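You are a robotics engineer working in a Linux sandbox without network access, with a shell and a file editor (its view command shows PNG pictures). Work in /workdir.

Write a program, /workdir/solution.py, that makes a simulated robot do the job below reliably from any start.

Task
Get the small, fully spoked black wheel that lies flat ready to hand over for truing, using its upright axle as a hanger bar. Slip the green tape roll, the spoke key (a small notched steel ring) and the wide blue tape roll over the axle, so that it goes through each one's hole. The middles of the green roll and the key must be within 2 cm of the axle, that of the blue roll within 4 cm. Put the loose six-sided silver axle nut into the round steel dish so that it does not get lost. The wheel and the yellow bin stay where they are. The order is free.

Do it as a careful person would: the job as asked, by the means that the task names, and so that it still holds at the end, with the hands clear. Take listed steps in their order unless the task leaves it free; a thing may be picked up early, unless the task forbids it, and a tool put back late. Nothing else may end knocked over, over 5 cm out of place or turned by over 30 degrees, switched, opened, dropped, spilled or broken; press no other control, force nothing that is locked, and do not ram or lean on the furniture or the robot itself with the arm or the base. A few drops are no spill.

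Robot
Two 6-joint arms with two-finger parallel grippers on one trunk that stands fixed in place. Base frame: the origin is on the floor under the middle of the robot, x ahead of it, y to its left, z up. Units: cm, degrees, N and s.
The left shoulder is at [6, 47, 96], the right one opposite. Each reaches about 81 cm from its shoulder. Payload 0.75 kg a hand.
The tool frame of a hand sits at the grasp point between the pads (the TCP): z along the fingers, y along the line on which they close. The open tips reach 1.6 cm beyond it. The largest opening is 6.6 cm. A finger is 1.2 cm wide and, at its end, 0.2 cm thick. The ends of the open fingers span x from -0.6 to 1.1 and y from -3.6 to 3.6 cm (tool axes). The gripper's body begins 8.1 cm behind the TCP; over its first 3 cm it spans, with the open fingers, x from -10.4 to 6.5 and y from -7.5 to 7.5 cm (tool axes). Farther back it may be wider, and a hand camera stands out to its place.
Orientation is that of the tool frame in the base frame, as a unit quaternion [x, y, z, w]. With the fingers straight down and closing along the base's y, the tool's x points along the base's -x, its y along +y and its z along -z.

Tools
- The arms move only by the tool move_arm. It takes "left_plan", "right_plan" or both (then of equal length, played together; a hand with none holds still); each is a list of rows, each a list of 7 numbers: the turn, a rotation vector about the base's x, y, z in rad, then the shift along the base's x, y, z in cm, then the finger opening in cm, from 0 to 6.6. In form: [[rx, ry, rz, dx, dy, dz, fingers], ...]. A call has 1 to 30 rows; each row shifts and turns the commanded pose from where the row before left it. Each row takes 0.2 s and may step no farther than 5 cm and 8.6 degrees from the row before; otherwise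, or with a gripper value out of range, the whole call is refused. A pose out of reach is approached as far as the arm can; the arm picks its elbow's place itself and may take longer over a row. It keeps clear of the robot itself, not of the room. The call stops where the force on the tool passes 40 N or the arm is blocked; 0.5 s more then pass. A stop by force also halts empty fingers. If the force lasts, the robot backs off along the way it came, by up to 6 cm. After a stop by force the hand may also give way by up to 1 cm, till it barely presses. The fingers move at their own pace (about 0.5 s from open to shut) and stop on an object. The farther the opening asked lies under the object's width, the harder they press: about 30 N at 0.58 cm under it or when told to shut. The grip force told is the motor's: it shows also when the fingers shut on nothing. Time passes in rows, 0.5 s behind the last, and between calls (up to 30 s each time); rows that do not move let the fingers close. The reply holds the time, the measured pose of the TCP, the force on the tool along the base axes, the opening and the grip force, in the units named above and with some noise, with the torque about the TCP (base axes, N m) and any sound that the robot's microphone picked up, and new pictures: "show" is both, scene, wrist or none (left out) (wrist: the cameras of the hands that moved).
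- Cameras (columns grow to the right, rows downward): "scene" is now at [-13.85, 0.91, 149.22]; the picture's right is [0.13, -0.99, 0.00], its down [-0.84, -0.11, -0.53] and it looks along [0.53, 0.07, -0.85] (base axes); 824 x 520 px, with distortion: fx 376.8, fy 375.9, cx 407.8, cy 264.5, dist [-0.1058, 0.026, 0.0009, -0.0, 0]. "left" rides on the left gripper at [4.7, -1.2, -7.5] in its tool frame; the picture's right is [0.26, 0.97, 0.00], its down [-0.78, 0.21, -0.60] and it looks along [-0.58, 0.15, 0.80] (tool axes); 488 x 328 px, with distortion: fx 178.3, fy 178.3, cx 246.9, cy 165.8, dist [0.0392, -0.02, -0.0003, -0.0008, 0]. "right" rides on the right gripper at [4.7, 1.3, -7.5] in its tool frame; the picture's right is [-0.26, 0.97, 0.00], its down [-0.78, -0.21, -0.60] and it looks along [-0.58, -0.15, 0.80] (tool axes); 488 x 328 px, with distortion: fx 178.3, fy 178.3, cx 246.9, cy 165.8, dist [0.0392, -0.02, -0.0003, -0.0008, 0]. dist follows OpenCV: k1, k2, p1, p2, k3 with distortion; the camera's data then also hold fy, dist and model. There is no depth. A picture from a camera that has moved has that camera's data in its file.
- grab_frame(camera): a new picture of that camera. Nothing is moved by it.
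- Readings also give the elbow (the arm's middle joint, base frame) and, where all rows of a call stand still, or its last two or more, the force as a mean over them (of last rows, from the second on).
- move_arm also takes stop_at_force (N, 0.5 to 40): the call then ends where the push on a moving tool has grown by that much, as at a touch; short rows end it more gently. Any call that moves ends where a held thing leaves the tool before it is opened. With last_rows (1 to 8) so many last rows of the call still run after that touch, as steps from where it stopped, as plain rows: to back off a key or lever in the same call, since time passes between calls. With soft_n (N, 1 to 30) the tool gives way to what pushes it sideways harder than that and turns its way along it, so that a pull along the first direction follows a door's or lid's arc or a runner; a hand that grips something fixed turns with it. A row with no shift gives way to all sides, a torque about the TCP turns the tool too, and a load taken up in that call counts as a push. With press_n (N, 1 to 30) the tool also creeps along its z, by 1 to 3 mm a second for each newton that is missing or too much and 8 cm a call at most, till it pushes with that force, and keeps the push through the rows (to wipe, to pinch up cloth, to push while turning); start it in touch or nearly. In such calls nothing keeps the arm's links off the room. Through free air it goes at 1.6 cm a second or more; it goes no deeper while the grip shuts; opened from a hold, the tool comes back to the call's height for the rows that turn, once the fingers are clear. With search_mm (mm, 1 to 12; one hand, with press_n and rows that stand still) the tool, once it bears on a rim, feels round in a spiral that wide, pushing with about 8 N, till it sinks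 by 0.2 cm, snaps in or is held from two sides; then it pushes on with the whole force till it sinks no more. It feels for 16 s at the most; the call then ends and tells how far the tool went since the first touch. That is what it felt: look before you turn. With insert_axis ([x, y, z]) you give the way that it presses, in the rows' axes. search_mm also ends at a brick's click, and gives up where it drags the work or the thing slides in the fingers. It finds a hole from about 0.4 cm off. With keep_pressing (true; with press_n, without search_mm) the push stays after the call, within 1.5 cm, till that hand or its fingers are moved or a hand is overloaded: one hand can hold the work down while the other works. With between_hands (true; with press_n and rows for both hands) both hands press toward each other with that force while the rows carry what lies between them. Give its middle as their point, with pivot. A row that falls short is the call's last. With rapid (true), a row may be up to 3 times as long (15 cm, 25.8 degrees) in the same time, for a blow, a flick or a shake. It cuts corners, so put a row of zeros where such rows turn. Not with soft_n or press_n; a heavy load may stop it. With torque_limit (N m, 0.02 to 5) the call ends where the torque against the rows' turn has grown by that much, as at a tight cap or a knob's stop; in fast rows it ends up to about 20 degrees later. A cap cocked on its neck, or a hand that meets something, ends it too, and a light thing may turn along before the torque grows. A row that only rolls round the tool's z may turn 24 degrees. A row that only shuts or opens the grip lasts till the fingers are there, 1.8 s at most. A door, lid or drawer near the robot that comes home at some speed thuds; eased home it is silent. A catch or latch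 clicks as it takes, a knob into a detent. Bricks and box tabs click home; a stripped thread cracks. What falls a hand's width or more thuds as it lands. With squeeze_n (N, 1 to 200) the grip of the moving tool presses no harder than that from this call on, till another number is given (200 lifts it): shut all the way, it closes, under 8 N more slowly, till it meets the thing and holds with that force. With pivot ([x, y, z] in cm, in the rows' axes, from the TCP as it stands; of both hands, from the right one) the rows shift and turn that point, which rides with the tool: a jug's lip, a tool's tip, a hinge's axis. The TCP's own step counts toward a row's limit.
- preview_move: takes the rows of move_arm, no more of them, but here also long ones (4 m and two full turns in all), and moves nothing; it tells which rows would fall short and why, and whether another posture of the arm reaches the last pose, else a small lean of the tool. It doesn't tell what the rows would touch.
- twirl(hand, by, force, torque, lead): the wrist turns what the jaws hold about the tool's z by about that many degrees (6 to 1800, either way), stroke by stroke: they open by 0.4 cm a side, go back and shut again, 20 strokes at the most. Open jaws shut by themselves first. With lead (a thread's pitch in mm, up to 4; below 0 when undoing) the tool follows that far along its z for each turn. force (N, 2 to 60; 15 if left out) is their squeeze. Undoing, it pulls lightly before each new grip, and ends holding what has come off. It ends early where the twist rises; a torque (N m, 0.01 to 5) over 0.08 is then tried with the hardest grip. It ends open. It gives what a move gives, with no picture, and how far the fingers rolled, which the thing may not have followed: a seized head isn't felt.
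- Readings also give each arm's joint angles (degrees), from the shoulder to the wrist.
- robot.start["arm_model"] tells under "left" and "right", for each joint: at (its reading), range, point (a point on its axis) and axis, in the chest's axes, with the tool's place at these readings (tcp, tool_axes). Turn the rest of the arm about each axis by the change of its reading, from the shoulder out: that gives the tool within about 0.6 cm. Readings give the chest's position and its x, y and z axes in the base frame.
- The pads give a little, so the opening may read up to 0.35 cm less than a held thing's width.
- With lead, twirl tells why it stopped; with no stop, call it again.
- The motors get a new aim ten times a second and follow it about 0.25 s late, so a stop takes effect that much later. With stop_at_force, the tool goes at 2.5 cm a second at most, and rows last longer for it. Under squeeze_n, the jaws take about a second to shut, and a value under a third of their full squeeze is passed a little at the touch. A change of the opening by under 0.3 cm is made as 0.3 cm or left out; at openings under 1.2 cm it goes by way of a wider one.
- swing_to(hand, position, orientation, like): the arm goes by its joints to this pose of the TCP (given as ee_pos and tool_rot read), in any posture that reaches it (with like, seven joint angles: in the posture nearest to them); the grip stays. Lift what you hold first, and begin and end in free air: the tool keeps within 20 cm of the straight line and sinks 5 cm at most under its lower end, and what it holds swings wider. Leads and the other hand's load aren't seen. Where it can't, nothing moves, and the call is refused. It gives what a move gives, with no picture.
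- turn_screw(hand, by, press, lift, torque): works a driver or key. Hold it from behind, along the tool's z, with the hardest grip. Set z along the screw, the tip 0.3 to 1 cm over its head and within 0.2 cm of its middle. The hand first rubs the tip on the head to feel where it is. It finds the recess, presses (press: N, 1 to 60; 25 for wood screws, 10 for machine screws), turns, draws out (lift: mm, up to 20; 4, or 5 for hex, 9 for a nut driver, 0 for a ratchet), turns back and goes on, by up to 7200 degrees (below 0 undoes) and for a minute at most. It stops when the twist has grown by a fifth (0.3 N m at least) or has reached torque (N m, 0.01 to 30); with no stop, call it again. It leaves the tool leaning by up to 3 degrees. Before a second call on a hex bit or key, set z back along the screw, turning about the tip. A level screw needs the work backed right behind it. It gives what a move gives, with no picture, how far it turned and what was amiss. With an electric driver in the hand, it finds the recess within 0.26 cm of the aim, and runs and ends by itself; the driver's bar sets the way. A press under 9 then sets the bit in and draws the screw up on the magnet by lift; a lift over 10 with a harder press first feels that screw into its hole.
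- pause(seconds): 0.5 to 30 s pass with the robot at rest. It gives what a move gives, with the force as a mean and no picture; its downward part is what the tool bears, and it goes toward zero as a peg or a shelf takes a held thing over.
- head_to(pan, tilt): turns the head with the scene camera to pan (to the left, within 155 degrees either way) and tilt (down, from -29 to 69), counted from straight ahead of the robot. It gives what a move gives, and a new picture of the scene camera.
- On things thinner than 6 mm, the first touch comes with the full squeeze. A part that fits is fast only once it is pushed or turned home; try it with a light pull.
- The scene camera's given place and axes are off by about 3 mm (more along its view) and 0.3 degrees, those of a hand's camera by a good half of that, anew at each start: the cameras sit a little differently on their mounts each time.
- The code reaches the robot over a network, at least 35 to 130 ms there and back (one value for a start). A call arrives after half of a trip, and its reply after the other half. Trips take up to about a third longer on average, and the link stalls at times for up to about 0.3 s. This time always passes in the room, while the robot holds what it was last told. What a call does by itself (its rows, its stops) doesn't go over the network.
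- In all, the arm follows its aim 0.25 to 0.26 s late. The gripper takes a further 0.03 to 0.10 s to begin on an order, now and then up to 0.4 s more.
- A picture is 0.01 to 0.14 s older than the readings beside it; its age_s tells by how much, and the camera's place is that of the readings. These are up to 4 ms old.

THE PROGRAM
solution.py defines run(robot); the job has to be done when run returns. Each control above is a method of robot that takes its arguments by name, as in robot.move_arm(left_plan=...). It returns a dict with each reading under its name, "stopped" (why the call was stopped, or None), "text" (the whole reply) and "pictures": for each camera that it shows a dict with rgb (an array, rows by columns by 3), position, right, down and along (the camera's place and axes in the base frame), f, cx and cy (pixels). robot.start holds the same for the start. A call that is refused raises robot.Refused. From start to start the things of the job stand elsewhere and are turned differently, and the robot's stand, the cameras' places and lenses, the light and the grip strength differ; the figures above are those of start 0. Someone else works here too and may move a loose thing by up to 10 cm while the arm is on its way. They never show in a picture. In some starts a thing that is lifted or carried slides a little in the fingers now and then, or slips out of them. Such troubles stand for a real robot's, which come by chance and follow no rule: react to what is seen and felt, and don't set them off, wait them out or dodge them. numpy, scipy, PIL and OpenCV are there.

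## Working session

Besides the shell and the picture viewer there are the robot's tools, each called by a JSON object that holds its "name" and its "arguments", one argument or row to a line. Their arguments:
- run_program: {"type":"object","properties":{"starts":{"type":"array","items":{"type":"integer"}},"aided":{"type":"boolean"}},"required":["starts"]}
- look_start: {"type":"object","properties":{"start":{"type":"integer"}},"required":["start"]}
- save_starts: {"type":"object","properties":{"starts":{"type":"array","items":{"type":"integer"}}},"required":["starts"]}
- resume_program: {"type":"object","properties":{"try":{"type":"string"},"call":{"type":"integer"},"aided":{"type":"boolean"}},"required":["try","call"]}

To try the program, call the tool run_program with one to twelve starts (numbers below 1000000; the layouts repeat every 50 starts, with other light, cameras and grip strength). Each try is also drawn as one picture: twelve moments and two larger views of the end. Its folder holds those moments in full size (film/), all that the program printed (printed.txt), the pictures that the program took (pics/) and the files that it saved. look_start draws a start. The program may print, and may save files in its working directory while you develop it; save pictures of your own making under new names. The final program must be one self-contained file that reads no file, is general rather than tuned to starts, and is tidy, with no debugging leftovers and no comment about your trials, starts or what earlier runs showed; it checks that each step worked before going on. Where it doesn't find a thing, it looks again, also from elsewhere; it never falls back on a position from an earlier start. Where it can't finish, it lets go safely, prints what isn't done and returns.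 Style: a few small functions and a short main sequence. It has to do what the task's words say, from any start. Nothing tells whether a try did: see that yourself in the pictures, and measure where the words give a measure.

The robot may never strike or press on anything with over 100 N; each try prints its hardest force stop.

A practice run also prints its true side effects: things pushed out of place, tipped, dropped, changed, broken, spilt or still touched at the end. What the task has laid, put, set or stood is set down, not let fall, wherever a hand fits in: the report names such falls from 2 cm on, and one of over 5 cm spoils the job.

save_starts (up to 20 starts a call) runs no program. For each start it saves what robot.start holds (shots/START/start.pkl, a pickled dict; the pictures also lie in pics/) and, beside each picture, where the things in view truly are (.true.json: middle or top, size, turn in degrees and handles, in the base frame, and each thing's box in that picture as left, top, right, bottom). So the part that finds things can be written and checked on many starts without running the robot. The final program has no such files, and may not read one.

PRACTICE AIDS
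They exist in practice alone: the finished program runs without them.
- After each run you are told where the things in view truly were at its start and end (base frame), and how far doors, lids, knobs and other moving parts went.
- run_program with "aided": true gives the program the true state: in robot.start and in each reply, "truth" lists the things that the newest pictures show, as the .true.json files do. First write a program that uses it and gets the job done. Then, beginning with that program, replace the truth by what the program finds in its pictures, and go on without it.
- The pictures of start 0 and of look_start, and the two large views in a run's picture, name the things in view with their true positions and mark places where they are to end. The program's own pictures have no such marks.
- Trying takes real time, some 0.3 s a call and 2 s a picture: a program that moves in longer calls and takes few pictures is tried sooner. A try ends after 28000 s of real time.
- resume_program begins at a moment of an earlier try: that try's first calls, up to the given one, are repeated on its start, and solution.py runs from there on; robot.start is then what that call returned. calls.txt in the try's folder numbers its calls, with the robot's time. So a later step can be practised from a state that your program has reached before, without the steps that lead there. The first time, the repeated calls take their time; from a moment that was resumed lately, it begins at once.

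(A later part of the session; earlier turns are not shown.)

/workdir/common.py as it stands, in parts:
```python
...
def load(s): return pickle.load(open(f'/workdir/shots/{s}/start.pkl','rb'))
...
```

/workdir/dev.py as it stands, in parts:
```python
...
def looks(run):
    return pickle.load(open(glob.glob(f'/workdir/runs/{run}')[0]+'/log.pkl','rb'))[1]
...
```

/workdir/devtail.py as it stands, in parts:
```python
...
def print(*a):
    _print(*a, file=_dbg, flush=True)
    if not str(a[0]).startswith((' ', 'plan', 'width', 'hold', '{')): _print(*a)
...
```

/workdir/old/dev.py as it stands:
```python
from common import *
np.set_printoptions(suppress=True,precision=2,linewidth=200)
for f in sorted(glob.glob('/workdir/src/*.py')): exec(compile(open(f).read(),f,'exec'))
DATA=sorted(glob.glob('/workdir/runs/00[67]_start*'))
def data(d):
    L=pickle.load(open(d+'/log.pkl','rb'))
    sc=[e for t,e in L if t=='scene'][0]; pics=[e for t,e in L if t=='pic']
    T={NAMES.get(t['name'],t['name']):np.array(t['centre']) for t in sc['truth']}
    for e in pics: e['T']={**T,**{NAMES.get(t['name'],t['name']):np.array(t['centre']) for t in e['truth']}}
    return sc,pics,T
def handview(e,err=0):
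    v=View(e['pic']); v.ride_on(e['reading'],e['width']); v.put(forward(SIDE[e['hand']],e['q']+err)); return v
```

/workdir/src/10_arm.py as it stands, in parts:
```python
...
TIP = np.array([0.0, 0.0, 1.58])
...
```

```bash
cd /workdir && grep -v "true W" runs/022_start11/dbg.txt | cut -c1-220 | sed -n 20,75p; python3 - <<'E'
import pickle,numpy as np
np.set_printoptions(suppress=True,precision=2,linewidth=220)
F=pickle.load(open('runs/022_start11/fol.pkl','rb'))
for f in F:
    if f['hand']=='right' and 76<f['t']<200: print(f['call'],round(f['t']),f['pace'],'miss',f['miss'],'q-want',f['q']-f['want'],'q-cmd',f['q']-f['cmd'],'mv',(f['q']-f['q0']).round(1),'F',np.array(f['F']))
E
```

```text
  look 10 r t=71 tcp-W [ -1.33   0.06 106.72] w 6.56 F 7 ledge (0, 0, 0) rim 104 {'green': [-9.0, -17.4, 79.9]}
hold: hangs blue tape roll [-0.18  0.04  5.35] 0.93
plan green tape roll (np.int64(70), 45, 0) 1.08 [-1.71 -4.7   0.25]
  look 11 r t=77 tcp-W [-11.38 -23.15  86.73] w 6.56 F 6 ledge (19, 19, 0.3, 0.03) rim None {'key': [7.4, -18.6, 78.9], 'green': [-8.9, -17.3, 79.9]}
  look 12 r t=80 tcp-W [-10.98 -22.7   82.18] w 6.56 F 10 ledge (10, 8, 0.06, 0.05) rim None {'green': [-8.9, -17.2, 80.0]}
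  look 13 r t=85 tcp-W [-10.86 -21.74  80.33] w 6.56 F 11 ledge (7, 7, 0.06, 0.03) rim None {'green': [-8.9, -17.3, 79.9]}
  look 14 r t=95 tcp-W [-10.01 -18.1   79.67] w 6.56 F 10 ledge (2, 0, 0) rim None {'green': [-9.1, -16.0, 79.9]}
again: the green tape roll is not where it was
plan green tape roll (np.int64(65), 47, 0) 0.55 [-2.54 -5.44  0.25]
  look 15 r t=102 tcp-W [-12.69 -22.23  85.79] w 6.56 F 5 ledge (10, 10, 0.07, 0.04) rim None {'key': [7.5, -18.6, 78.9], 'green': [-9.2, -16.0, 79.9]}
  look 16 r t=105 tcp-W [-13.07 -22.21  81.05] w 6.56 F 7 ledge (3, 0, 0) rim None {'green': [-9.2, -16.0, 79.9]}
  look 17 r t=110 tcp-W [-12.26 -20.34  79.52] w 6.56 F 11 ledge (1, 0, 0) rim None {'green': [-9.2, -16.0, 80.0]}
  look 18 r t=120 tcp-W [-10.56 -16.63  79.49] w 6.56 F 11 ledge (0, 0, 0) rim None {'green': [-9.4, -14.7, 79.9]}
again: the green tape roll is not where it was
plan green tape roll (np.int64(70), 47, 0) 0.38 [-2.39 -6.58  0.25]
  look 19 r t=127 tcp-W [-12.91 -21.88  85.89] w 6.56 F 6 ledge (9, 9, 0.05, 0.02) rim None {'key': [7.4, -18.5, 78.9], 'green': [-9.6, -14.6, 79.9]}
  look 20 r t=130 tcp-W [-13.14 -21.83  81.07] w 6.56 F 6 ledge (2, 0, 0) rim None {'green': [-9.5, -14.6, 79.9]}
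  look 21 r t=135 tcp-W [-11.98 -19.07  79.48] w 6.56 F 10 ledge (1, 0, 0) rim None {'green': [-9.5, -14.6, 80.0]}
  look 22 r t=144 tcp-W [-10.64 -15.31  79.53] w 6.56 F 11 ledge (0, 0, 0) rim None {'green': [-9.8, -13.5, 79.9]}
again: the green tape roll is not where it was
plan green tape roll (np.int64(75), 47, 0) 0.39 [-2.07 -7.73  0.25]
  look 23 r t=152 tcp-W [-12.69 -21.88  85.92] w 6.56 F 4 ledge (9, 9, 0.05, 0.01) rim None {'key': [7.3, -18.5, 78.9], 'green': [-10.0, -13.5, 79.9]}
  look 24 r t=155 tcp-W [-12.85 -21.87  81.27] w 6.56 F 6 ledge (6, 4, 0.09, 0.07) rim None {'green': [-10.0, -13.5, 79.9]}
  look 25 r t=160 tcp-W [-11.89 -18.14  79.51] w 6.56 F 10 ledge (1, 0, 0) rim None {'green': [-9.9, -13.5, 79.9]}
  look 26 r t=170 tcp-W [-10.88 -14.21  79.56] w 6.56 F 10 ledge (0, 0, 0) rim None {'green': [-10.2, -12.4, 79.9]}
width 6.09 [-0.02 -0.13  0.04]
  look 27 r t=190 tcp-W [ -1.04   0.11 104.58] w 6.09 F 8 ledge (0, 0, 0) rim 67 {}
       held est [ -0.86   0.99 103.98]
hold 0.91 (array([ 0.19,  0.02, -0.02]), array([ 0.  , -0.03,  1.  ]))
  look 28 r t=193 tcp-W [ -0.88  -0.36 102.88] w 6.09 F 20 ledge (0, 0, 0) rim 69 {}
       held est [ -0.65   0.63 102.43]
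hold 0.91 (array([-0.  , -0.01, -0.  ]), array([-0.  , -0.03,  1.  ]))
hold at rest [-0.48  0.36 -0.29]
  look 29 r t=204 tcp-W [-0.74 -0.64 99.11] w 6.09 F 5 ledge (0, 0, 0) rim 39 {}
       held est [-0.5   0.35 98.66]
hold 0.94 (array([-0.01,  0.01,  0.02]), array([-0.  , -0.03,  1.  ]))
  look 30 r t=213 tcp-W [ -1.55   0.49 105.6 ] w 6.6 F 19 ledge (0, 0, 0) rim 91 {}
hold: hangs green tape roll [-0.53  0.48  6.  ] 0.76
plan spoke key (np.int64(65), 45, 0) 0.56 [-2.96 -6.34  0.3 ]
  look 31 r t=219 tcp-W [  4.01 -25.2   85.97] w 6.6 F 5 ledge (19, 16, 0.06, 0.05) rim None {'key': [7.7, -18.5, 78.9]}
  look 32 r t=222 tcp-W [  4.28 -25.2   81.13] w 6.01 F 12 ledge (8, 8, 0.09, 0.05) rim None {'key': [7.7, -18.6, 78.9]}
  look 33 r t=227 tcp-W [  5.35 -23.22  79.54] w 6.01 F 16 ledge (4, 0, 0) rim None {'key': [7.7, -18.5, 78.9]}
  look 34 r t=231 tcp-W [  7.12 -19.43  79.52] w 5.98 F 18 ledge (0, 0, 0) rim None {'key': [7.7, -18.6, 78.9]}
width 3.92 [-0.3   0.46  0.17]
  look 35 r t=250 tcp-W [ -0.91   0.33 104.86] w 3.92 F 8 ledge (0, 0, 0) rim 69 {}
       held est [ -0.33   0.65 103.89]
hold 0.95 (array([ 0.08, -0.49,  0.07]), array([0., 0., 1.]))
  look 36 r t=252 tcp-W [ -0.48  -0.03 102.18] w 3.92 F 13 ledge (0, 0, 0) rim 72 {}
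       held est [ -0.37   0.48 101.2 ]
hold 1.17 (array([-0.02,  0.01, -0.02]), array([0., 0., 1.]))
hold at rest [-0.08  0.37  0.33]
  look 37 r t=263 tcp-W [ -0.19  -0.12 100.77] w 3.92 F 9 ledge (0, 0, 0) rim 58 {}
       held est [-0.06  0.38 99.79]
hold 1.18 (array([-0.02,  0.03, -0.02]), array([0., 0., 1.]))
  look 38 r t=271 tcp-W [ -1.31   0.46 105.88] w 6.6 F 20 ledge (0, 0, 0) rim 92 {}
hold: hangs spoke key [0.05 0.51 6.9 ] 1.02
42 76 3.0 miss [-0.25 -0.2   0.86] q-want [-1.3  -1.5  -0.25 -5.13  2.24  1.92] q-cmd [-1.58 -1.27 -0.09 -5.2   2.58  1.98] mv [ -0.   23.5  22.7  48.7 -22.2 -63.1] F [ 1.6 -1.2  4.8]
44 80 1.0 miss [-0.14 -0.13  0.81] q-want [-1.27 -1.46 -0.38 -6.49  1.1   3.15] q-cmd [-1.66 -1.43  0.59 -6.64  1.02  3.29] mv [  0.4  10.7  -0.2  16.7   1.3 -19.5] F [-7.5 -4.4  6.3]
46 83 0.5 miss [-0.38 -0.13  0.6 ] q-want [-1.22 -1.12 -0.04 -5.99  1.15  2.52] q-cmd [-1.71 -1.29  0.06 -6.21  1.15  2.74] mv [ 0.1  3.7  0.2  5.2  1.3 -5.9] F [2.5 0.2 4.8]
47 84 0.7 miss [-0.35 -0.09  0.48] q-want [-1.04 -0.91 -0.23 -6.16  0.91  2.61] q-cmd [-1.63 -1.28  0.66 -6.46  1.33  2.9 ] mv [ 1.7  0.8 -1.7  0.4 -1.1  1.2] F [-6.7 -4.4  6.2]
49 87 0.5 miss [-0.52 -0.15  0.36] q-want [-1.08 -0.81 -0.17 -6.89  0.91  3.26] q-cmd [-1.77 -1.38  0.67 -7.26  1.4   3.62] mv [ 0.6  0.4 -0.6 -0.3 -0.4  1. ] F [-7.3 -6.4  6.2]
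50 89 0.5 miss [-0.59 -0.17  0.17] q-want [-0.81 -0.59  0.02 -5.78  0.66  2.57] q-cmd [-1.6  -1.36  0.11 -6.23  1.22  3.01] mv [ 0.3  0.2  0.2  1.1 -0.3 -0.7] F [ 2.9 -0.1  3.9]
51 90 0.5 miss [-0.7  -0.16  0.07] q-want [-0.78 -0.44  0.06 -5.91  0.73  2.7 ] q-cmd [-1.66 -1.41  0.16 -6.43  1.37  3.21] mv [ 0.   0.2  0.  -0.1  0.1  0.1] F [ 3.8 -0.6  4.3]
52 92 0.5 miss [-0.83 -0.18 -0.13] q-want [-0.64 -0.13  0.24 -5.16  0.79  2.  ] q-cmd [-1.63 -1.28  0.35 -5.76  1.5   2.59] mv [ 0.1  0.3  0.2  0.8  0.1 -0.7] F [ 0.9 -0.4  5.1]
53 94 0.5 miss [-0.89 -0.18 -0.19] q-want [-0.35 -0.19  0.36 -5.15  0.66  2.82] q-cmd [-1.44 -1.39  1.17 -5.83  1.45  2.61] mv [ 4.9  2.3 -5.6  0.7 -3.3  5. ] F [-5.8 -6.4  6.2]
55 98 0.7 miss [-0.23 -0.28  0.51] q-want [-1.36 -0.93 -0.06 -5.32  1.19  1.63] q-cmd [-1.38  0.37  0.1  -5.4   1.26  2.29] mv [-7.2 -3.4  6.1 -6.7  4.6 -3.2] F [ 6.3  5.5 -9.8]
56 99 3.0 miss [-0.44  0.01  0.41] q-want [-0.66 -0.59 -0.33 -3.96  2.15  1.01] q-cmd [-1.81  0.52  0.55 -4.13  3.01  0.87] mv [  0.7 -13.4  -0.9 -21.5  -1.8  26.2] F [  0.   -1.7 -10. ]
57 100 3.0 miss [-0.61  0.02  0.25] q-want [-0.52 -0.81 -0.1  -6.21  1.03  3.02] q-cmd [-1.78  0.01  0.05 -6.96  1.97  3.76] mv [  3.3  -2.3   6.   20.4  -4.5 -12.7] F [11.6  2.9 -7.2]
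58 101 3.0 miss [-0.72 -0.05 -0.18] q-want [-0.43 -0.13 -0.02 -5.78  0.9   2.59] q-cmd [-1.78 -1.4   0.1  -6.61  1.91  3.41] mv [ 0.1  0.7  0.1  0.4 -0.1 -0.4] F [ 1.6 -0.6  4.7]
60 104 1.0 miss [-0.94 -0.08 -0.22] q-want [-0.36 -0.21  0.31 -5.17  0.03  1.73] q-cmd [-1.8  -1.54  0.43 -6.07  0.17  2.62] mv [  0.3  11.2   1.   18.6   5.5 -21.3] F [0.2 0.8 6.8]
62 107 0.5 miss [-0.96  0.05 -0.2 ] q-want [-0.35 -0.04  0.17 -5.2   0.14  1.35] q-cmd [-1.86 -1.45  0.98 -6.17  0.29  2.31] mv [ 0.   3.9 -0.4  3.8  2.3 -4.9] F [-4.5 -4.1  9.2]
63 109 0.7 miss [-1.01 -0.03 -0.29] q-want [-0.27 -0.05  0.25 -5.31 -0.04  2.73] q-cmd [-1.86 -1.48  1.1  -6.36  1.05  2.66] mv [ 2.8  1.2 -3.3  0.9 -2.3  3.3] F [-6.3 -6.1  4.9]
65 112 0.5 miss [-1.04  0.01 -0.36] q-want [-0.1   0.06  0.21 -5.16 -0.11  1.45] q-cmd [-1.74 -1.39  1.1  -6.29  0.97  2.49] mv [ 0.6  0.4 -0.9  0.1 -0.6 -0.6] F [-6.  -6.4  5.4]
66 113 0.5 miss [-0.93  0.04 -0.41] q-want [ 0.16  0.11  0.08 -4.28 -0.54  1.18] q-cmd [-1.49 -1.31  1.02 -5.47  0.53  2.29] mv [ 0.3  0.1 -0.1  0.9 -0.4 -0.3] F [-3.6 -4.9  5.2]
67 115 0.5 miss [-0.06 -0.24  0.27] q-want [-1.3  -0.49  0.01 -4.25  0.56  0.93] q-cmd [-1.43  0.21  0.96 -5.52  0.73  2.11] mv [-1.5 -0.6 -0.1  0.   1.1 -0.3] F [ 2.3  2.3 -8.4]
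68 116 0.5 miss [-0.76  0.16 -0.2 ] q-want [-0.03  0.12  0.03 -3.95  0.23  0.56] q-cmd [-1.65 -1.26  0.99 -5.3   1.22  1.82] mv [ 1.3  0.6  0.   0.3 -0.3 -0.4] F [-2.5 -3.5  5.3]
69 119 0.5 miss [-1.05  0.07 -0.34] q-want [ 0.08  0.13  0.41 -4.43  0.5   2.04] q-cmd [-1.55 -1.2   1.37 -5.85  1.52  2.05] mv [ 3.9  2.4 -6.  -0.  -3.4  5.1] F [-6.  -7.7  5.4]
71 123 0.7 miss [-0.57 -0.35 -0.1 ] q-want [-1.27 -0.19  0.08 -5.78  0.27  1.57] q-cmd [-1.5   0.25  0.27 -6.01  0.52  2.91] mv [-7.6 -3.3  8.7 -7.2  5.3 -3.8] F [  7.1   6.4 -10. ]
72 124 3.0 miss [-0.82  0.13  0.12] q-want [-0.32 -0.44 -0.3  -6.79  1.59  3.53] q-cmd [-1.94 -0.07  0.75 -7.1   2.69  3.61] mv [  1.  -15.7  -0.7 -24.4  -6.3  29.1] F [ 1.8 -1.7 -9.6]
73 125 3.0 miss [-0.36 -0.19  0.17] q-want [-0.81 -0.54 -0.1  -4.44  1.11  2.1 ] q-cmd [-1.14 -1.82  0.1  -5.94  1.4   3.51] mv [-3.3  0.4  0.2 -0.6  2.4 -2.8] F [0.9 2.9 4.6]
74 126 3.0 miss [-0.78  0.07 -0.09] q-want [-0.02 -0.21  0.01 -4.36  0.97  1.56] q-cmd [-1.7  -1.69  0.19 -5.94  2.14  3.05] mv [ 0.8  0.3  0.1  0.1 -0.1 -0.5] F [ 2.6 -0.6  5.4]
76 129 1.0 miss [-0.9   0.06 -0.21] q-want [-0.09  0.07  0.13 -4.23  0.49  0.7 ] q-cmd [-1.78 -1.49  0.31 -5.88  0.85  2.26] mv [  0.2  11.2   0.8  17.8   3.8 -21.3] F [1.4 0.8 4.7]
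78 132 0.5 miss [-0.8   0.17 -0.23] q-want [ 0.08  0.2  -0.14 -4.01  0.11  0.71] q-cmd [-1.62 -1.34  0.84 -5.73  0.55  2.35] mv [ 0.1  3.8 -0.7  4.   1.5 -4.8] F [-4.9 -2.9  8.4]
79 134 0.7 miss [-0.85 -0.02 -0.34] q-want [-0.02  0.15  0.12 -4.03  0.05  1.78] q-cmd [-1.71 -1.3   1.07 -5.83  1.3   1.93] mv [ 4.3  1.7 -4.5  1.7 -2.9  4.1] F [-7.6 -5.1  6.9]
81 136 0.5 miss [-0.84  0.01 -0.31] q-want [ 0.08  0.05  0.02 -4.3  -0.19  1.  ] q-cmd [-1.61 -1.35  1.   -6.17  1.07  2.71] mv [ 0.7  0.2 -0.9 -0.2 -0.7 -0.2] F [-5.5 -6.9  6.1]
82 138 0.5 miss [-0.88  0.25 -0.21] q-want [ 0.14  0.18 -0.22 -4.81  0.34  1.45] q-cmd [-1.54 -1.2   0.76 -6.75  0.79  3.24] mv [ 0.1  0.1 -0.2 -0.5  0.5  0.5] F [-5.2 -5.4  4. ]
83 140 0.5 miss [-0.34 -0.46 -0.27] q-want [-0.9  -0.    0.15 -3.81 -0.09  0.83] q-cmd [-1.33  0.31  0.36 -5.83  1.14  2.69] mv [-1.  -0.2  0.4  1.  -0.4 -0.6] F [  8.1   2.8 -12.2]
84 141 0.5 miss [-0.71 -0.02 -0.23] q-want [ 0.04 -0.1  -0.   -4.03 -0.35  0.68] q-cmd [-1.61  0.21  0.94 -6.13  0.86  2.62] mv [ 0.9 -0.1 -0.2 -0.2 -0.3 -0.1] F [-1.  -2.6 -6. ]
85 144 0.5 miss [-0.91  0.   -0.31] q-want [ 0.06  0.12  0.32 -3.75  0.54  2.2 ] q-cmd [-1.58 -1.18  1.26 -5.93  1.7   2.43] mv [ 4.1  2.6 -5.8  0.7 -2.5  5.5] F [-7.2 -8.1  6.2]
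87 148 0.7 miss [-0.62 -0.26 -0.17] q-want [-1.    0.12 -0.04 -4.99  0.56  0.  ] q-cmd [-1.52  0.26  0.2  -5.38  1.06  2.02] mv [-10.8  -4.   11.2  -7.8   7.   -7.7] F [ 7.4  7.2 -9.7]
88 149 3.0 miss [-0.67  0.04 -0.06] q-want [-0.21 -0.08 -0.24 -4.56  1.28  1.45] q-cmd [-1.84  0.11  0.76 -5.02  2.51  1.76] mv [  0.8 -15.5  -0.5 -21.7  -4.7  27.9] F [-0.1 -2.3 -8.5]
89 150 3.0 miss [-0.08 -0.18  0.16] q-want [-0.96 -0.06 -0.47 -3.27  1.41  0.67] q-cmd [-1.58 -1.32  0.49 -5.52  1.99  2.68] mv [-2.4  1.5 -2.  -1.9  2.6 -1.7] F [-10.7  -2.    3. ]
90 151 3.0 miss [-0.54  0.05 -0.06] q-want [-0.18  0.06 -0.33 -3.68  1.18  0.79] q-cmd [-1.85 -1.23 -0.1  -6.    2.49  2.88] mv [ 0.8  0.1  0.1 -0.4 -0.2  0.1] F [-0.9 -2.   3.1]
92 154 1.0 miss [-0.56  0.09 -0.02] q-want [-0.04 -0.11 -0.19 -3.53  0.4   0.12] q-cmd [-1.75 -1.37 -0.02 -5.92  1.05  2.28] mv [  0.1  10.4   0.9  16.    1.9 -19.9] F [3.2 0.1 5.6]
94 157 0.5 miss [-0.52  0.12 -0.11] q-want [ 0.1   0.08 -0.24 -2.96  0.1  -0.31] q-cmd [-1.62 -1.23  0.62 -5.44  0.81  1.87] mv [ 0.2  3.8 -0.4  4.4  1.  -5.4] F [-4.9 -2.9  8. ]
95 159 0.7 miss [-0.69 -0.09 -0.28] q-want [-0.1   0.11  0.02 -3.68  0.14  1.75] q-cmd [-1.8  -1.16  0.83 -6.23  1.53  2.14] mv [ 6.1  2.2 -5.6  2.  -3.4  6.1] F [-6.6 -5.9  6.1]
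97 162 0.5 miss [-0.73 -0.04 -0.21] q-want [ 0.06 -0.05  0.08 -3.58  0.06  0.76] q-cmd [-1.65 -1.28  0.9  -6.21  1.47  2.9 ] mv [ 0.8  0.1 -0.8  0.2 -0.5 -0.4] F [-6.6 -6.   5.8]
98 163 0.5 miss [-0.76  0.05 -0.32] q-want [ 0.28  0.17 -0.07 -3.44 -0.09  0.61] q-cmd [-1.42 -1.08  0.76 -6.14  1.33  2.82] mv [ 0.2  0.2 -0.1  0.1 -0.1 -0.2] F [-5.1 -5.4  4.5]
99 165 0.5 miss [-0.24 -0.26 -0.21] q-want [-0.39 -0.01 -0.13 -3.05 -0.34  0.35] q-cmd [-1.11  0.32  0.69 -5.83  1.06  2.63] mv [-0.7 -0.2 -0.1  0.4 -0.3 -0.3] F [ 0.3  0.7 -7.1]
100 166 0.5 miss [-0.82  0.01 -0.26] q-want [ 0.31  0.01  0.24 -2.79  0.04 -0.04] q-cmd [-1.34  0.33  0.37 -5.64  0.77  2.29] mv [ 0.7  0.   0.4  0.3  0.4 -0.4] F [  9.    3.2 -10.5]
101 169 0.5 miss [-0.75 -0.04 -0.24] q-want [ 0.28 -0.07  0.3  -2.63  0.02  1.91] q-cmd [-1.31 -1.25  1.1  -5.55  1.38  2.36] mv [ 4.4  2.2 -5.7  0.7 -3.2  6.2] F [-5.  -7.4  6. ]
103 171 0.5 miss [-0.45 -0.33 -0.13] q-want [-0.46 -0.22  0.34 -3.36  0.3   0.9 ] q-cmd [-1.99 -1.43  1.2  -6.35  1.65  3.24] mv [ 1.1  0.7 -0.9  1.5 -0.4 -1.6] F [ -6.7 -14.5  12.5]
104 173 0.5 miss [-0.39 -0.1  -0.11] q-want [-0.12 -0.04  0.2  -2.01  0.3  -0.41] q-cmd [-1.74 -1.33  1.12 -5.09  1.7   1.99] mv [ 0.3  0.2 -0.1  1.3  0.  -1.3] F [-3.2 -9.9 11.2]
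105 174 0.5 miss [-0.39  0.02 -0.16] q-want [ 0.16  0.09  0.14 -1.11  0.16  0.55] q-cmd [-1.49 -1.22  1.1  -4.25  1.61  1.09] mv [ 0.3  0.1 -0.1  0.9 -0.1  1. ] F [-2.  -5.   8.1]
106 175 0.5 miss [-0.33 -0.04 -0.11] q-want [-0.05  0.04  0.06 -1.81  0.23 -0.04] q-cmd [-0.85  0.51  1.05 -5.03  1.7   2.31] mv [-0.2 -0.1 -0.1 -0.7  0.1 -0.6] F [ 0.5  1.6 -7.3]
107 176 0.5 miss [-0.15 -0.15 -0.05] q-want [-0.27 -0.08  0.03 -1.87  0.08 -0.09] q-cmd [-1.09  0.41  1.03 -5.17  1.59  2.25] mv [-0.2 -0.1 -0.  -0.1 -0.1 -0.1] F [ 1.2  1.5 -6.6]
109 179 0.3 miss [-0.79 -0.31 -0.39] q-want [-0.2  -0.02  0.22 -4.97  0.11  2.04] q-cmd [-1.07  0.44  0.39 -5.51  1.62  2.65] mv [-0.2 -0.7  0.3 -5.9 -0.2  3.1] F [ 7.7  7.9 -2. ]
110 183 0.7 miss [-0.52 -0.07 -0.  ] q-want [-0.49 -0.08 -0.38 -4.64  0.53  0.11] q-cmd [-1.4   0.03 -0.16 -5.25  1.27  2.44] mv [-15.9  -5.7  14.1  -9.7   8.8 -11.2] F [ 7.   7.2 -1.2]
111 186 3.0 miss [-0.26  0.47  0.3 ] q-want [-0.26  1.08 -1.09  1.69  2.44 -3.86] q-cmd [-1.87  1.18 -0.08  1.    3.25 -3.18] mv [  0.2 -38.7 -19.6 -56.4  19.1  78.4] F [ 1.3  1.4 -9.2]
112 188 3.0 miss [-1.23  0.99 -0.61] q-want [ 0.87  0.76  0.1   2.68  0.79 -4.27] q-cmd [-0.8  -0.51  1.01  2.07  1.67 -3.66] mv [ 20.8  42.5 -49.8 -11.8 -10.7  29.4] F [-13.3 -13.5  -4.7]
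113 189 3.0 miss [-0.72  0.84 -0.07] q-want [ 0.4   0.74 -0.59  2.79  0.8  -4.04] q-cmd [-0.6   2.05  0.34  2.26  2.34 -3.51] mv [-0.5 -0.  -0.7  0.1  0.   0.2] F [ 0.7  1.2 -8.1]
115 192 0.5 miss [-0.57  0.56  0.04] q-want [ 0.15  0.39 -0.24  2.74  0.74 -4.54] q-cmd [-0.78  1.9  -0.1   2.27  2.34 -4.09] mv [-0.5  0.   3.2  1.8 -2.4 -3.1] F [15.1 14.   1.2]
117 195 0.5 miss [-0.69  0.54  0.3 ] q-want [ 0.21 -0.04  0.1   3.    0.56 -4.7 ] q-cmd [-0.68  1.63  0.19  2.61  2.24 -4.31] mv [ 0.  -0.1  1.6  1.3 -1.4 -1.5] F [ 9.7  9.7 -0.4]
118 196 0.5 miss [-0.57  0.5   0.47] q-want [ 0.1  -0.12 -0.03  3.01  0.54 -4.67] q-cmd [-0.75  1.54  0.8   2.7   2.3  -4.36] mv [-0.1 -0.1 -0.1  0.  -0.   0. ] F [-1.5 -0.2 -7.9]
119 198 0.5 miss [-0.35  0.45 -0.37] q-want [ 0.03  0.72 -0.19  2.39  0.56 -4.24] q-cmd [-0.81 -0.35  0.63  2.16  2.39 -4.  ] mv [-0.1  0.8 -0.2 -0.6  0.   0.4] F [-13.8 -12.5  -2.6]
120 199 0.5 miss [-0.45  0.48  0.02] q-want [ 0.09  0.32 -0.08  2.64  0.45 -4.26] q-cmd [-0.74  1.93  0.03  2.47  2.36 -4.1 ] mv [ 0.1 -0.4  0.1  0.2 -0.1 -0. ] F [15.9 14.5  0. ]
```

```bash
cd /workdir && python3 - <<'E'
import pickle,numpy as np
np.set_printoptions(suppress=True,precision=2,linewidth=220)
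F=pickle.load(open('runs/022_start11/fol.pkl','rb'))
for f in F:
    if f['hand']=='right' and 40<f['t']<77: print(f['call'],round(f['t']),f['pace'],'miss',f['miss'],'q',f['q'].round(),'q-cmd',f['q']-f['cmd'],'mv',(f['q']-f['q0']).round(1),'F',np.array(f['F']))
E
awk '/^--- 3[5-9] /,/^--- 41 /' runs/022_start11/texts.txt | cut -c1-400 | head -80; cat runs/022_start*/texts.txt | sed 's/[-0-9.]\+/N/g' | cut -c1-160 | sort | uniq -c | sort -rn | head -50
```

```text
24 43 0.5 miss [-0.04 -0.06  0.01] q [ -2.  20. 131.  74.  30.  56.] q-cmd [-0.29  0.    0.38  1.08  0.17 -1.32] mv [  0.    4.9   0.7   8.5  -1.7 -10.1] F [ 2.9 -1.8  5.7]
26 46 0.3 miss [-0.14  0.02 -0.17] q [ -2.  19. 131.  73.  30.  58.] q-cmd [-0.04  1.88  0.03 -0.75 -0.33  0.86] mv [ 0.1 -0.5 -0.  -1.6  0.1  2.1] F [  8.5  -0.9 -10.2]
27 49 3.0 miss [-0.13  0.07  0.01] q [ -2. -10. 110.  34.  62. 112.] q-cmd [-0.04  1.81  0.64 -0.34  0.24 -0.17] mv [  0.1 -29.  -20.9 -38.4  32.1  54. ] F [  2.6   0.  -10.1]
28 52 3.0 miss [-0.19 -0.14 -0.42] q [ 51.  22.  69.  16.  53. 155.] q-cmd [-0.01 -0.02  1.38 -0.44 -0.07  0.25] mv [ 52.3  32.2 -41.4 -17.8  -9.2  42.7] F [-12.  -16.   -7.9]
30 55 0.5 miss [-0.03 -0.1  -0.46] q [ 51.  24.  70.  17.  51. 154.] q-cmd [-0.21  0.32  0.23  0.1   0.53  0.08] mv [-0.   1.2  1.3  0.9 -2.1 -1. ] F [1.5 2.  5.2]
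32 57 0.5 miss [-0.12 -0.1  -0.22] q [ 51.  24.  72.  17.  49. 154.] q-cmd [ 0.01  2.59  0.29 -0.51  0.51  0.81] mv [ 0.2 -0.1  1.4 -0.2 -1.6  0.1] F [15.1 17.4  2.9]
33 58 0.5 miss [-0.12  0.05 -0.04] q [ 51.  23.  72.  17.  49. 154.] q-cmd [ 0.22  2.44  1.2  -0.29 -0.05  0.42] mv [ 0.1 -0.2  0.1  0.3 -0.6 -0.5] F [ 3.7  6.4 -3.8]
34 61 0.3 miss [-0.13 -0.01 -0.28] q [ 51.  25.  78.  20.  42. 150.] q-cmd [ 0.14  0.3   0.26 -0.1   0.4   0.24] mv [-0.1  1.6  5.8  2.4 -6.4 -3.5] F [0.  1.1 4.4]
37 68 0.7 miss [-0.06 -0.05  0.2 ] q [ 51.  23.  65.  17.  56. 155.] q-cmd [ 0.05  2.26  1.04 -0.12 -0.14 -0.5 ] mv [ -0.   -1.9 -12.5  -3.6  13.4   5.5] F [-0.7 -0.6 -8.3]
38 69 3.0 miss [-0.37  0.07 -0.44] q [ 51.  22.  68.   5.  47. 175.] q-cmd [-0.56  0.27  0.66  2.78  0.54 -4.37] mv [  0.3  -0.8   3.1 -11.3  -8.3  20.5] F [ 7.4 10.   6.2]
39 70 3.0 miss [-0.35  0.03  0.79] q [ 51.  22.  68.   6.  47. 175.] q-cmd [-0.72  1.64  1.05  2.98  0.47 -4.54] mv [-0.1 -0.9 -0.   0.1 -0.5 -0.1] F [ 1.3  2.5 -5.6]
41 74 3.0 miss [-0.1  -0.1   0.75] q [ 25. -20. 120.  40.  51. 120.] q-cmd [-1.21  1.34 -0.94  1.51  2.61 -3.29] mv [-25.8 -41.7  51.4  34.1   4.1 -54.9] F [10.2  8.1  2.1]
42 76 3.0 miss [-0.25 -0.2   0.86] q [ 25.   3. 142.  88.  29.  57.] q-cmd [-1.58 -1.27 -0.09 -5.2   2.58  1.98] mv [ -0.   23.5  22.7  48.7 -22.2 -63.1] F [ 1.6 -1.2  4.8]
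--- 35 move_arm [0. 0. 0. 0. 0. 0. 0.] n=1
time_s: 62.2
left_ee_pos: [41.6, 37.71, 107.54]
left_tool_rot: [0.815, -0.471, 0.291, 0.172]
left_ft_force: [-1.3, 0.5, 0.8]
left_mean force: [-1.45, -0.13, 0.15]
left_wrist_torque: [0.06, -0.06, -0.03]
left_width: 6.6
left_finger_force: 0.1
left_joint angles: [-3.5, -11.9, 0.0, 108.8, 38.1, 68.4, 106.5]
left_elbow: [5.59, 47.01, 126.6]
right_ee_pos: [39.77, 1.56, 98.37]
right_tool_rot: [0.772, 0.543, 0.263, -0.199]
right_ft_force: [-0.3, 0.9, 3.4]
right_mean force: [0.2, 1.02, 4.85]
right_wrist_torque: [-0.26, 0.2, 0.13]
right_width: 1.85
right_finger_force: 23.5
right_joint angles: [50.7, 25.1, 0.0, 77.7, 19.7, 42.3, 150.0]
right_elbow: [17.49, -32.99, 120.59]
right joints allow a turn about the tool's z of: [20.0, -320.0]
chest position: [0.02, -0.02, 96.0]
chest axes: [[1.0, 0.0, 0.0], [0.0, 1.0, 0.0], [0.0, 0.0, 1.0]]
head pan, tilt: [0.1, 48.0]
--- 36 move_arm [ 0.   0.   0.   0.   0.   0.  12.2] n=4
time_s: 64.2
left_ee_pos: [41.6, 37.71, 107.54]
left_tool_rot: [0.815, -0.471, 0.291, 0.172]
left_ft_force: [-1.3, 0.5, -0.7]
left_mean force: [-1.15, -0.08, 0.3]
left_wrist_torque: [0.05, 0.0, -0.07]
left_width: 6.6
left_finger_force: 0.0
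left_joint angles: [-3.5, -11.9, 0.0, 108.8, 38.1, 68.4, 106.5]
left_elbow: [5.69, 47.03, 126.61]
right_ee_pos: [39.79, 1.6, 98.36]
right_tool_rot: [0.771, 0.544, 0.264, -0.201]
right_ft_force: [1.2, 1.8, 5.5]
right_mean force: [0.42, 1.4, 5.11]
right_wrist_torque: [-0.3, 0.18, 0.12]
right_width: 3.06
right_finger_force: 0.0
right_joint angles: [50.7, 25.1, 0.0, 77.8, 20.2, 42.2, 149.4]
right_elbow: [17.49, -32.99, 120.59]
right joints allow a turn about the tool's z of: [20.0, -320.0]
chest position: [0.02, -0.02, 96.0]
chest axes: [[1.0, 0.0, 0.0], [0.0, 1.0, 0.0], [0.0, 0.0, 1.0]]
head pan, tilt: [0.1, 48.0]
--- 37 move_arm [ 0.04 -0.02  0.   -0.43 -0.22 10.55 39.65] n=13
time_s: 67.5
left_ee_pos: [41.61, 37.71, 107.53]
left_tool_rot: [0.815, -0.471, 0.291, 0.172]
left_ft_force: [-1.1, 0.2, 1.0]
left_wrist_torque: [0.04, -0.02, -0.03]
left_width: 6.6
left_finger_force: 0.0
left_joint angles: [-3.5, -11.9, 0.0, 108.8, 38.1, 68.4, 106.5]
left_elbow: [5.69, 47.03, 126.61]
right_ee_pos: [39.75, 1.63, 106.46]
right_tool_rot: [0.769, 0.545, 0.266, -0.203]
right_ft_force: [-0.7, -0.6, -8.3]
right_wrist_torque: [0.41, -0.25, -0.1]
right_width: 3.06
right_finger_force: 0.0
right_joint angles: [50.6, 23.3, 0.0, 65.4, 16.8, 55.5, 154.8]
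right_elbow: [16.99, -33.62, 121.2]
right joints allow a turn about the tool's z of: [20.0, -330.0]
chest position: [0.02, -0.02, 96.0]
chest axes: [[1.0, 0.0, 0.0], [0.0, 1.0, 0.0], [0.0, 0.0, 1.0]]
head pan, tilt: [0.1, 48.0]
--- 38 move_arm [ 0.04  0.02 -0.33  3.56 -0.57 -2.45 33.  ] n=5
time_s: 68.9
left_ee_pos: [41.61, 37.71, 107.53]
left_tool_rot: [0.815, -0.471, 0.291, 0.172]
left_ft_force: [-0.8, 0.2, -0.2]
left_wrist_torque: [0.07, 0.0, -0.01]
left_width: 6.6
left_finger_force: 0.0
left_joint angles: [-3.5, -11.9, 0.0, 108.8, 38.1, 68.4, 106.5]
left_elbow: [5.69, 47.03, 126.61]
    394 time_s: N
    394 right_wrist_torque: [N, N, N]
    394 right_width: N
    394 right_tool_rot: [N, N, N, N]
    394 right_joint angles: [N, N, N, N, N, N, N]
    394 right_ft_force: [N, N, N]
    394 right_finger_force: N
    394 right_elbow: [N, N, N]
    394 right_ee_pos: [N, N, N]
    394 left_wrist_torque: [N, N, N]
    394 left_width: N
    394 left_tool_rot: [N, N, N, N]
    394 left_joint angles: [N, N, N, N, N, N, N]
    394 left_ft_force: [N, N, N]
    394 left_finger_force: N
    394 left_elbow: [N, N, N]
    394 left_ee_pos: [N, N, N]
    394 head pan, tilt: [N, N]
    394 chest position: [N, N, N]
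    394 chest axes: [[N, N, N], [N, N, N], [N, N, N]]
    294 right joints allow a turn about the tool's z of: [N, N]
    125 right_mean force: [N, N, N]
    125 left_mean force: [N, N, N]
     94 left joints allow a turn about the tool's z of: [N, N]
     70 N N move_arm [N  N  N  N  N  N  N] n=N
     44 N N move_arm [N N N N N N N] n=N
      7 N N move_arm [ N   N   N   N   N   N  N] n=N
      5 N N move_arm [N  N  N    N  N N  N  ] n=N
      4 N N swing_to [N] n=N
      4 N N move_arm [ N N N    N  N  N  N  ] n=N
      4 N N move_arm [ N  N  N N N  N N ] n=N
      3 N N move_arm [N  N N    N   N N  N  ] n=N
      3 N N move_arm [ N N N N  N N N  ] n=N
      3 N N move_arm [ N N N  N  N  N N ] n=N
      3 N N move_arm [ N N  N N N  N  N  ] n=N
      3 N N move_arm [ N N  N   N N  N  N  ] n=N
      3 N N move_arm [ N    N    N    N    N    N   N] n=N
      2 N N move_arm [N N N N N N N ] n=N
      2 N N move_arm [N N  N  N  N  N N ] n=N
      2 N N move_arm [N N   N N N N  N  ] n=N
      2 N N move_arm [N  N N N N N N ] n=N
      2 N N move_arm [N  N N  N  N N N ] n=N
      2 N N move_arm [N  N  N N  N N N ] n=N
      2 N N move_arm [N  N  N N  N N  N  ] n=N
      2 N N move_arm [N  N  N  N  N N N ] n=N
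      2 N N move_arm [N  N  N   N N N  N  ] n=N
      2 N N move_arm [ N N N N N  N  N  ] n=N
      2 N N move_arm [ N N N  N N  N N ] n=N
      2 N N move_arm [ N N N  N N  N N  ] n=N
      2 N N move_arm [ N N N  N N  N  N  ] n=N
```

```bash
cd /workdir && cat runs/022_start*/texts.txt | grep -v -E '^(---|time_s|left_|right_|chest|head|right joints|left joints)' | sort | uniq -c; awk '/^--- 38 /,/^--- 39 /' runs/022_start11/texts.txt | tail -16; python3 - <<'E'
from dev import *
s=load(0); print(s.keys()); 
for j in s['arm_model']['right']['joints'] if 'joints' in s['arm_model']['right'] else s['arm_model']['right']: print(j)
E
cat t_cov.py | head -40
```

```text
      1 right hand out of reach, approached as far as the arm can: row 4 (row 4: joint 6 at its end (1 is at the shoulder); short by 0.8 cm and 3.0 degrees)
      1 stopped in row 7 (right hand): the held thing left the tool; the commanded pose is now the measured one
left_joint angles: [-3.5, -11.9, 0.0, 108.8, 38.1, 68.4, 106.5]
left_elbow: [5.69, 47.03, 126.61]
right_ee_pos: [42.9, 0.73, 106.21]
right_tool_rot: [0.834, 0.419, 0.311, -0.181]
right_ft_force: [7.4, 10.0, 6.2]
right_wrist_torque: [-0.32, 0.37, 0.09]
right_width: 6.56
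right_finger_force: 0.0
right_joint angles: [51.0, 22.5, 0.0, 68.3, 5.4, 47.3, 175.4]
right_elbow: [16.7, -33.8, 121.39]
right hand out of reach, approached as far as the arm can: row 4 (row 4: joint 6 at its end (1 is at the shoulder); short by 0.8 cm and 3.0 degrees)
right joints allow a turn about the tool's z of: [0.0, -350.0]
chest position: [0.02, -0.02, 96.0]
chest axes: [[1.0, 0.0, 0.0], [0.0, 1.0, 0.0], [0.0, 0.0, 1.0]]
head pan, tilt: [0.1, 48.0]
--- 39 move_arm [ 0.04 -0.03  0.   -0.24 -0.17  2.76 13.2 ] n=2
dict_keys(['stopped', 'text', 'time_s', 'left_ee_pos', 'left_tool_rot', 'left_ft_force', 'left_wrist_torque', 'left_width', 'left_finger_force', 'left_joint angles', 'left_elbow', 'right_ee_pos', 'right_tool_rot', 'right_ft_force', 'right_wrist_torque', 'right_width', 'right_finger_force', 'right_joint angles', 'right_elbow', 'chest position', 'chest axes', 'head pan, tilt', 'pictures', 'arm_model'])
at
range
point
axis
slides
tcp
tool_axes
from dev import *
import sys
L=looks('013_start24'); e0=L[0]
rng=np.random.default_rng(0)
class H: pass
def mk(side,W):
    h=H(); h.side=side; h.wheel=lambda:np.r_[W,WHEEL_Z]; h.held=None; h.places={}; h.width=OPEN
    h.ledge=H(); h.ledge.front=W[0]-14.5; h.ledge.back=W[0]+12.3; return h
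HS=[mk(s,np.array(W,float)) for s in (1,-1) for W in ((40,0),(40,-10),(50,0),(50,-10))]
h0=mk(-1,np.array([45.,0]))
# samples: nut and dish
N=[];D=[]
while len(N)<6000:
    n=np.array([rng.uniform(-13,11),rng.uniform(9,66)]); d=np.array([rng.uniform(-9,7),np.clip(n[1]+rng.uniform(-8,26),20,72)])
    if np.linalg.norm(n-d)>9: N.append(n);D.append(d)
N=np.c_[N,np.full(len(N),78.9)]+[45,0,0]; D=np.array(D)+[45,0]
def vis(st):
    v=lview(e0); v.put(station(h0,*st),e0['shift'])
    _,seen=v.sample(N[:,None]+circle(1.0,6)[:,0]); ok=seen.all(1)
    d=v.position-N; dist=np.linalg.norm(d,axis=1); ang=np.degrees(np.arccos(d[:,2]/dist))
    p=ok*np.interp(dist,[26,38],[.95,.3])*np.interp(ang,[38,50],[1,.0])
    at=lambda z:(N+d*((z-78.9)/d[:,2:]))[:,:2]
    r1,r2=(np.linalg.norm(at(z)-[45,0],axis=1) for z in (91.3,94.3))
    p*=np.where((np.minimum(r1,r2)<21.5)&(np.maximum(r1,r2)>19),0,np.where(r1<20,.6,1))
    p*=np.linalg.norm(at(82.2)-D,axis=1)>8.1
    p*=np.abs(at(90.5)[:,1])>8.2
    return p
def ok(st):
    for h in HS:
        P=station(h,*st)
        if ease(h,P)<5 or ease(h,raised(P,HIGH-P[0][2]))<0: return False
        g,sp=way_out(h,P)
        if np.linalg.norm(g[0]-P[0])>.1 or sp<2: return False
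        b=hull(h,P,OPEN)
        if (b[:,2]-b[:,3]).min()<84.5 or (np.linalg.norm(b[:,:2]-h.wheel()[:2],axis=1)-b[:,3]<8)[b[:,2]<102.5].any(): return False
    return True
if __name__=='__main__':
    miss=np.ones(len(N))
    for st in STATIONS:
        miss*=1-vis(st); print(st,ok(st),miss.mean().round(4))
```

```bash
cd /workdir; for r in 014_start74 013_start24 013_start36; do echo $r; python3 - $r <<'E'
from dev import *
import sys
L=looks(sys.argv[1])
for i,e in enumerate(L):
    if e['hand']=='left' and 'dish' in e['truth']:
        t=e['truth']['dish']; p,R=e['pose']; W=e['wheel']*[1,1,0]
        tip=p+R@TIP
        print(i,'w',e['width'],'held',e['held'] and e['held'][0],'tip',tip-W,'dish',np.array(t['centre'])-W,t['tilt'],t['yaw'],'dir',round(np.degrees(np.arctan2(*(np.array(t['centre'])-tip)[1::-1]))))
E
grep "^plan" runs/$r/dbg.txt | tail -7; done 2>&1 | cut -c1-170 | awk '{k=$(NF-2)" "$4" "$5; if (k!=p || /plan|start/) print; p=k}'
```

```text
awk: cmd. line:1: (FILENAME=- FNR=1) fatal: attempt to access field -1
```

```bash
cd /workdir && cat > t_dish.py <<'E'
from dev import *
import sys
for r in sys.argv[1:]:
    print(r); L=looks(r); last=None
    for i,e in enumerate(L):
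        if e['hand']=='left' and 'dish' in e['truth']:
            t=e['truth']['dish']; p,R=e['pose']; W=e['wheel']*[1,1,0]
            tip=p+R@TIP; k=(t['yaw'],t['centre'],e['held'] and e['held'][0])
            if k!=last or e['width']<4.1 and e['width']>3.9: print(i,'w',e['width'],'held',e['held'] and e['held'][0],'tip',tip-W,'dish',np.array(t['centre'])-W,t['tilt'],t['yaw'],'dir',round(np.degrees(np.arctan2(*(np.array(t['centre'])-tip)[1::-1]))),'head',round(np.degrees(np.arctan2(R[1,2],R[0,2]))))
            last=k
E
python3 t_dish.py 014_start74 013_start24 013_start36
```

```text
014_start74
30 w 6.59 held None tip [-1.75 36.24 95.28] dish [-1.86 26.36 80.1 ] 0 -97.0 dir -91 head -61
34 w 4.0 held None tip [ 4.23 28.14 84.3 ] dish [-2.05 25.68 80.1 ] 0 -97.0 dir -159 head -65
35 w 4.0 held None tip [ 3.9  28.17 82.79] dish [-2.04 25.69 80.1 ] 0 -97.0 dir -157 head -65
36 w 4.0 held None tip [ 3.88 28.25 82.77] dish [-2.04 25.7  80.1 ] 0 -97.0 dir -157 head -65
37 w 0.67 held steel dish tip [-0.33 39.73 81.83] dish [-4.27 34.2  81.7 ] 26 -74.0 dir -125 head -64
38 w 6.56 held None tip [-1.67 37.97 95.7 ] dish [-3.47 32.85 80.1 ] 0 -78.0 dir -109 head -60
43 w 3.97 held None tip [ 3.   35.42 84.42] dish [-3.44 32.84 80.1 ] 0 -78.0 dir -158 head -65
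44 w 3.97 held None tip [ 2.63 35.36 82.73] dish [-3.44 32.84 80.1 ] 0 -78.0 dir -157 head -65
45 w 3.97 held None tip [ 2.5  35.43 82.64] dish [-3.44 32.84 80.1 ] 0 -78.0 dir -156 head -65
46 w 0.58 held steel dish tip [ 2.95 47.04 81.07] dish [-2.76 43.54 80.4 ] 4 -72.0 dir -148 head -65
47 w 6.59 held None tip [-3.48 37.01 95.61] dish [-2.56 43.55 80.1 ] 0 -72.0 dir 82 head -60
52 w 1.22 held axle nut tip [-1.98 42.24 89.17] dish [-2.57 43.53 80.1 ] 0 -72.0 dir 115 head -60
53 w 6.59 held None tip [-1.73 41.97 85.78] dish [-2.59 43.51 80.1 ] 0 -72.0 dir 119 head -61
55 w 4.0 held None tip [ 3.87 46.48 84.35] dish [-2.61 43.5  80.1 ] 0 -72.0 dir -155 head -64
56 w 4.0 held None tip [ 3.78 46.31 82.75] dish [-2.6  43.51 80.1 ] 0 -72.0 dir -156 head -65
57 w 4.0 held None tip [ 3.57 46.2  82.57] dish [-2.6 43.5 80.1] 0 -72.0 dir -156 head -65
58 w 0.58 held steel dish tip [ 4.15 28.4  81.4 ] dish [-1.9 25.6 80.4] 4 -70.0 dir -155 head -64
59 w 6.59 held None tip [-1.84 36.58 95.74] dish [-1.81 25.71 80.1 ] 0 -70.0 dir -90 head -60
013_start24
0 w 6.61 held None tip [-3.07 37.16 94.99] dish [-1.91 25.73 80.1 ] 0 -97.0 dir -84 head -61
12 w 3.99 held None tip [ 3.75 28.25 84.25] dish [-2.27 25.53 80.1 ] 0 -97.0 dir -156 head -65
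13 w 3.99 held None tip [ 3.81 28.17 82.74] dish [-2.26 25.54 80.1 ] 0 -97.0 dir -157 head -65
14 w 3.99 held None tip [ 3.54 28.5  82.76] dish [-2.25 25.54 80.1 ] 0 -97.0 dir -153 head -65
15 w 0.65 held steel dish tip [ 4.12 47.04 81.26] dish [-0.99 42.82 80.6 ] 7 -82.0 dir -140 head -65
16 w 6.61 held None tip [-2.41 37.17 95.86] dish [-0.79 42.72 80.1 ] 0 -82.0 dir 74 head -60
21 w 1.22 held axle nut tip [-0.36 41.29 89.35] dish [-0.8  42.71 80.1 ] 0 -82.0 dir 107 head -60
22 w 6.61 held None tip [ 0.33 41.4  85.29] dish [-0.8 42.7 80.1] 0 -82.0 dir 131 head -59
24 w 3.99 held None tip [ 5.24 45.38 84.22] dish [-0.82 42.68 80.1 ] 0 -82.0 dir -156 head -65
25 w 3.99 held None tip [ 5.22 45.4  82.69] dish [-0.83 42.67 80.1 ] 0 -82.0 dir -156 head -65
26 w 3.99 held None tip [ 5.44 45.41 82.85] dish [-0.83 42.67 80.1 ] 0 -82.0 dir -156 head -65
27 w 0.68 held steel dish tip [ 4.16 28.33 80.88] dish [-2.13 25.37 80.2 ] 2 -80.0 dir -155 head -65
28 w 6.57 held None tip [-2.58 36.94 95.83] dish [-2.03 25.47 80.1 ] 0 -80.0 dir -87 head -60
013_start36
0 w 6.61 held None tip [-2.81 37.22 95.56] dish [-0.42 26.59 80.1 ] 0 -88.0 dir -77 head -60
6 w 3.99 held None tip [ 6.1  29.21 84.44] dish [-0.73 26.08 80.1 ] 0 -88.0 dir -155 head -60
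7 w 3.99 held None tip [ 6.12 29.15 82.85] dish [-0.73 26.08 80.1 ] 0 -88.0 dir -156 head -59
8 w 3.99 held None tip [ 5.88 29.12 82.66] dish [-0.73 26.08 80.1 ] 0 -88.0 dir -155 head -60
9 w 0.61 held steel dish tip [ 5.4  47.27 81.14] dish [ 0.02 42.56 80.5 ] 6 -79.0 dir -139 head -61
10 w 6.61 held None tip [-2.52 37.01 95.77] dish [ 0.22 42.36 80.1 ] 0 -80.0 dir 63 head -60
15 w 1.22 held axle nut tip [ 1.1  41.   89.44] dish [ 0.22 42.35 80.1 ] 0 -80.0 dir 123 head -60
16 w 6.61 held None tip [ 1.84 40.73 85.43] dish [ 0.22 42.34 80.1 ] 0 -80.0 dir 135 head -58
18 w 3.99 held None tip [ 6.73 45.29 84.28] dish [ 0.25 42.35 80.1 ] 0 -80.0 dir -156 head -60
19 w 3.99 held None tip [ 6.65 45.25 82.63] dish [ 0.25 42.36 80.1 ] 0 -80.0 dir -156 head -60
20 w 3.99 held None tip [ 6.56 45.58 82.78] dish [ 0.25 42.36 80.1 ] 0 -80.0 dir -153 head -60
21 w 0.49 held steel dish tip [ 6.16 29.88 81.53] dish [-0.15 26.86 80.6 ] 7 -80.0 dir -154 head -60
22 w 6.61 held None tip [-2.32 36.76 96.  ] dish [ 0.06 27.07 80.1 ] 0 -81.0 dir -76 head -60
```

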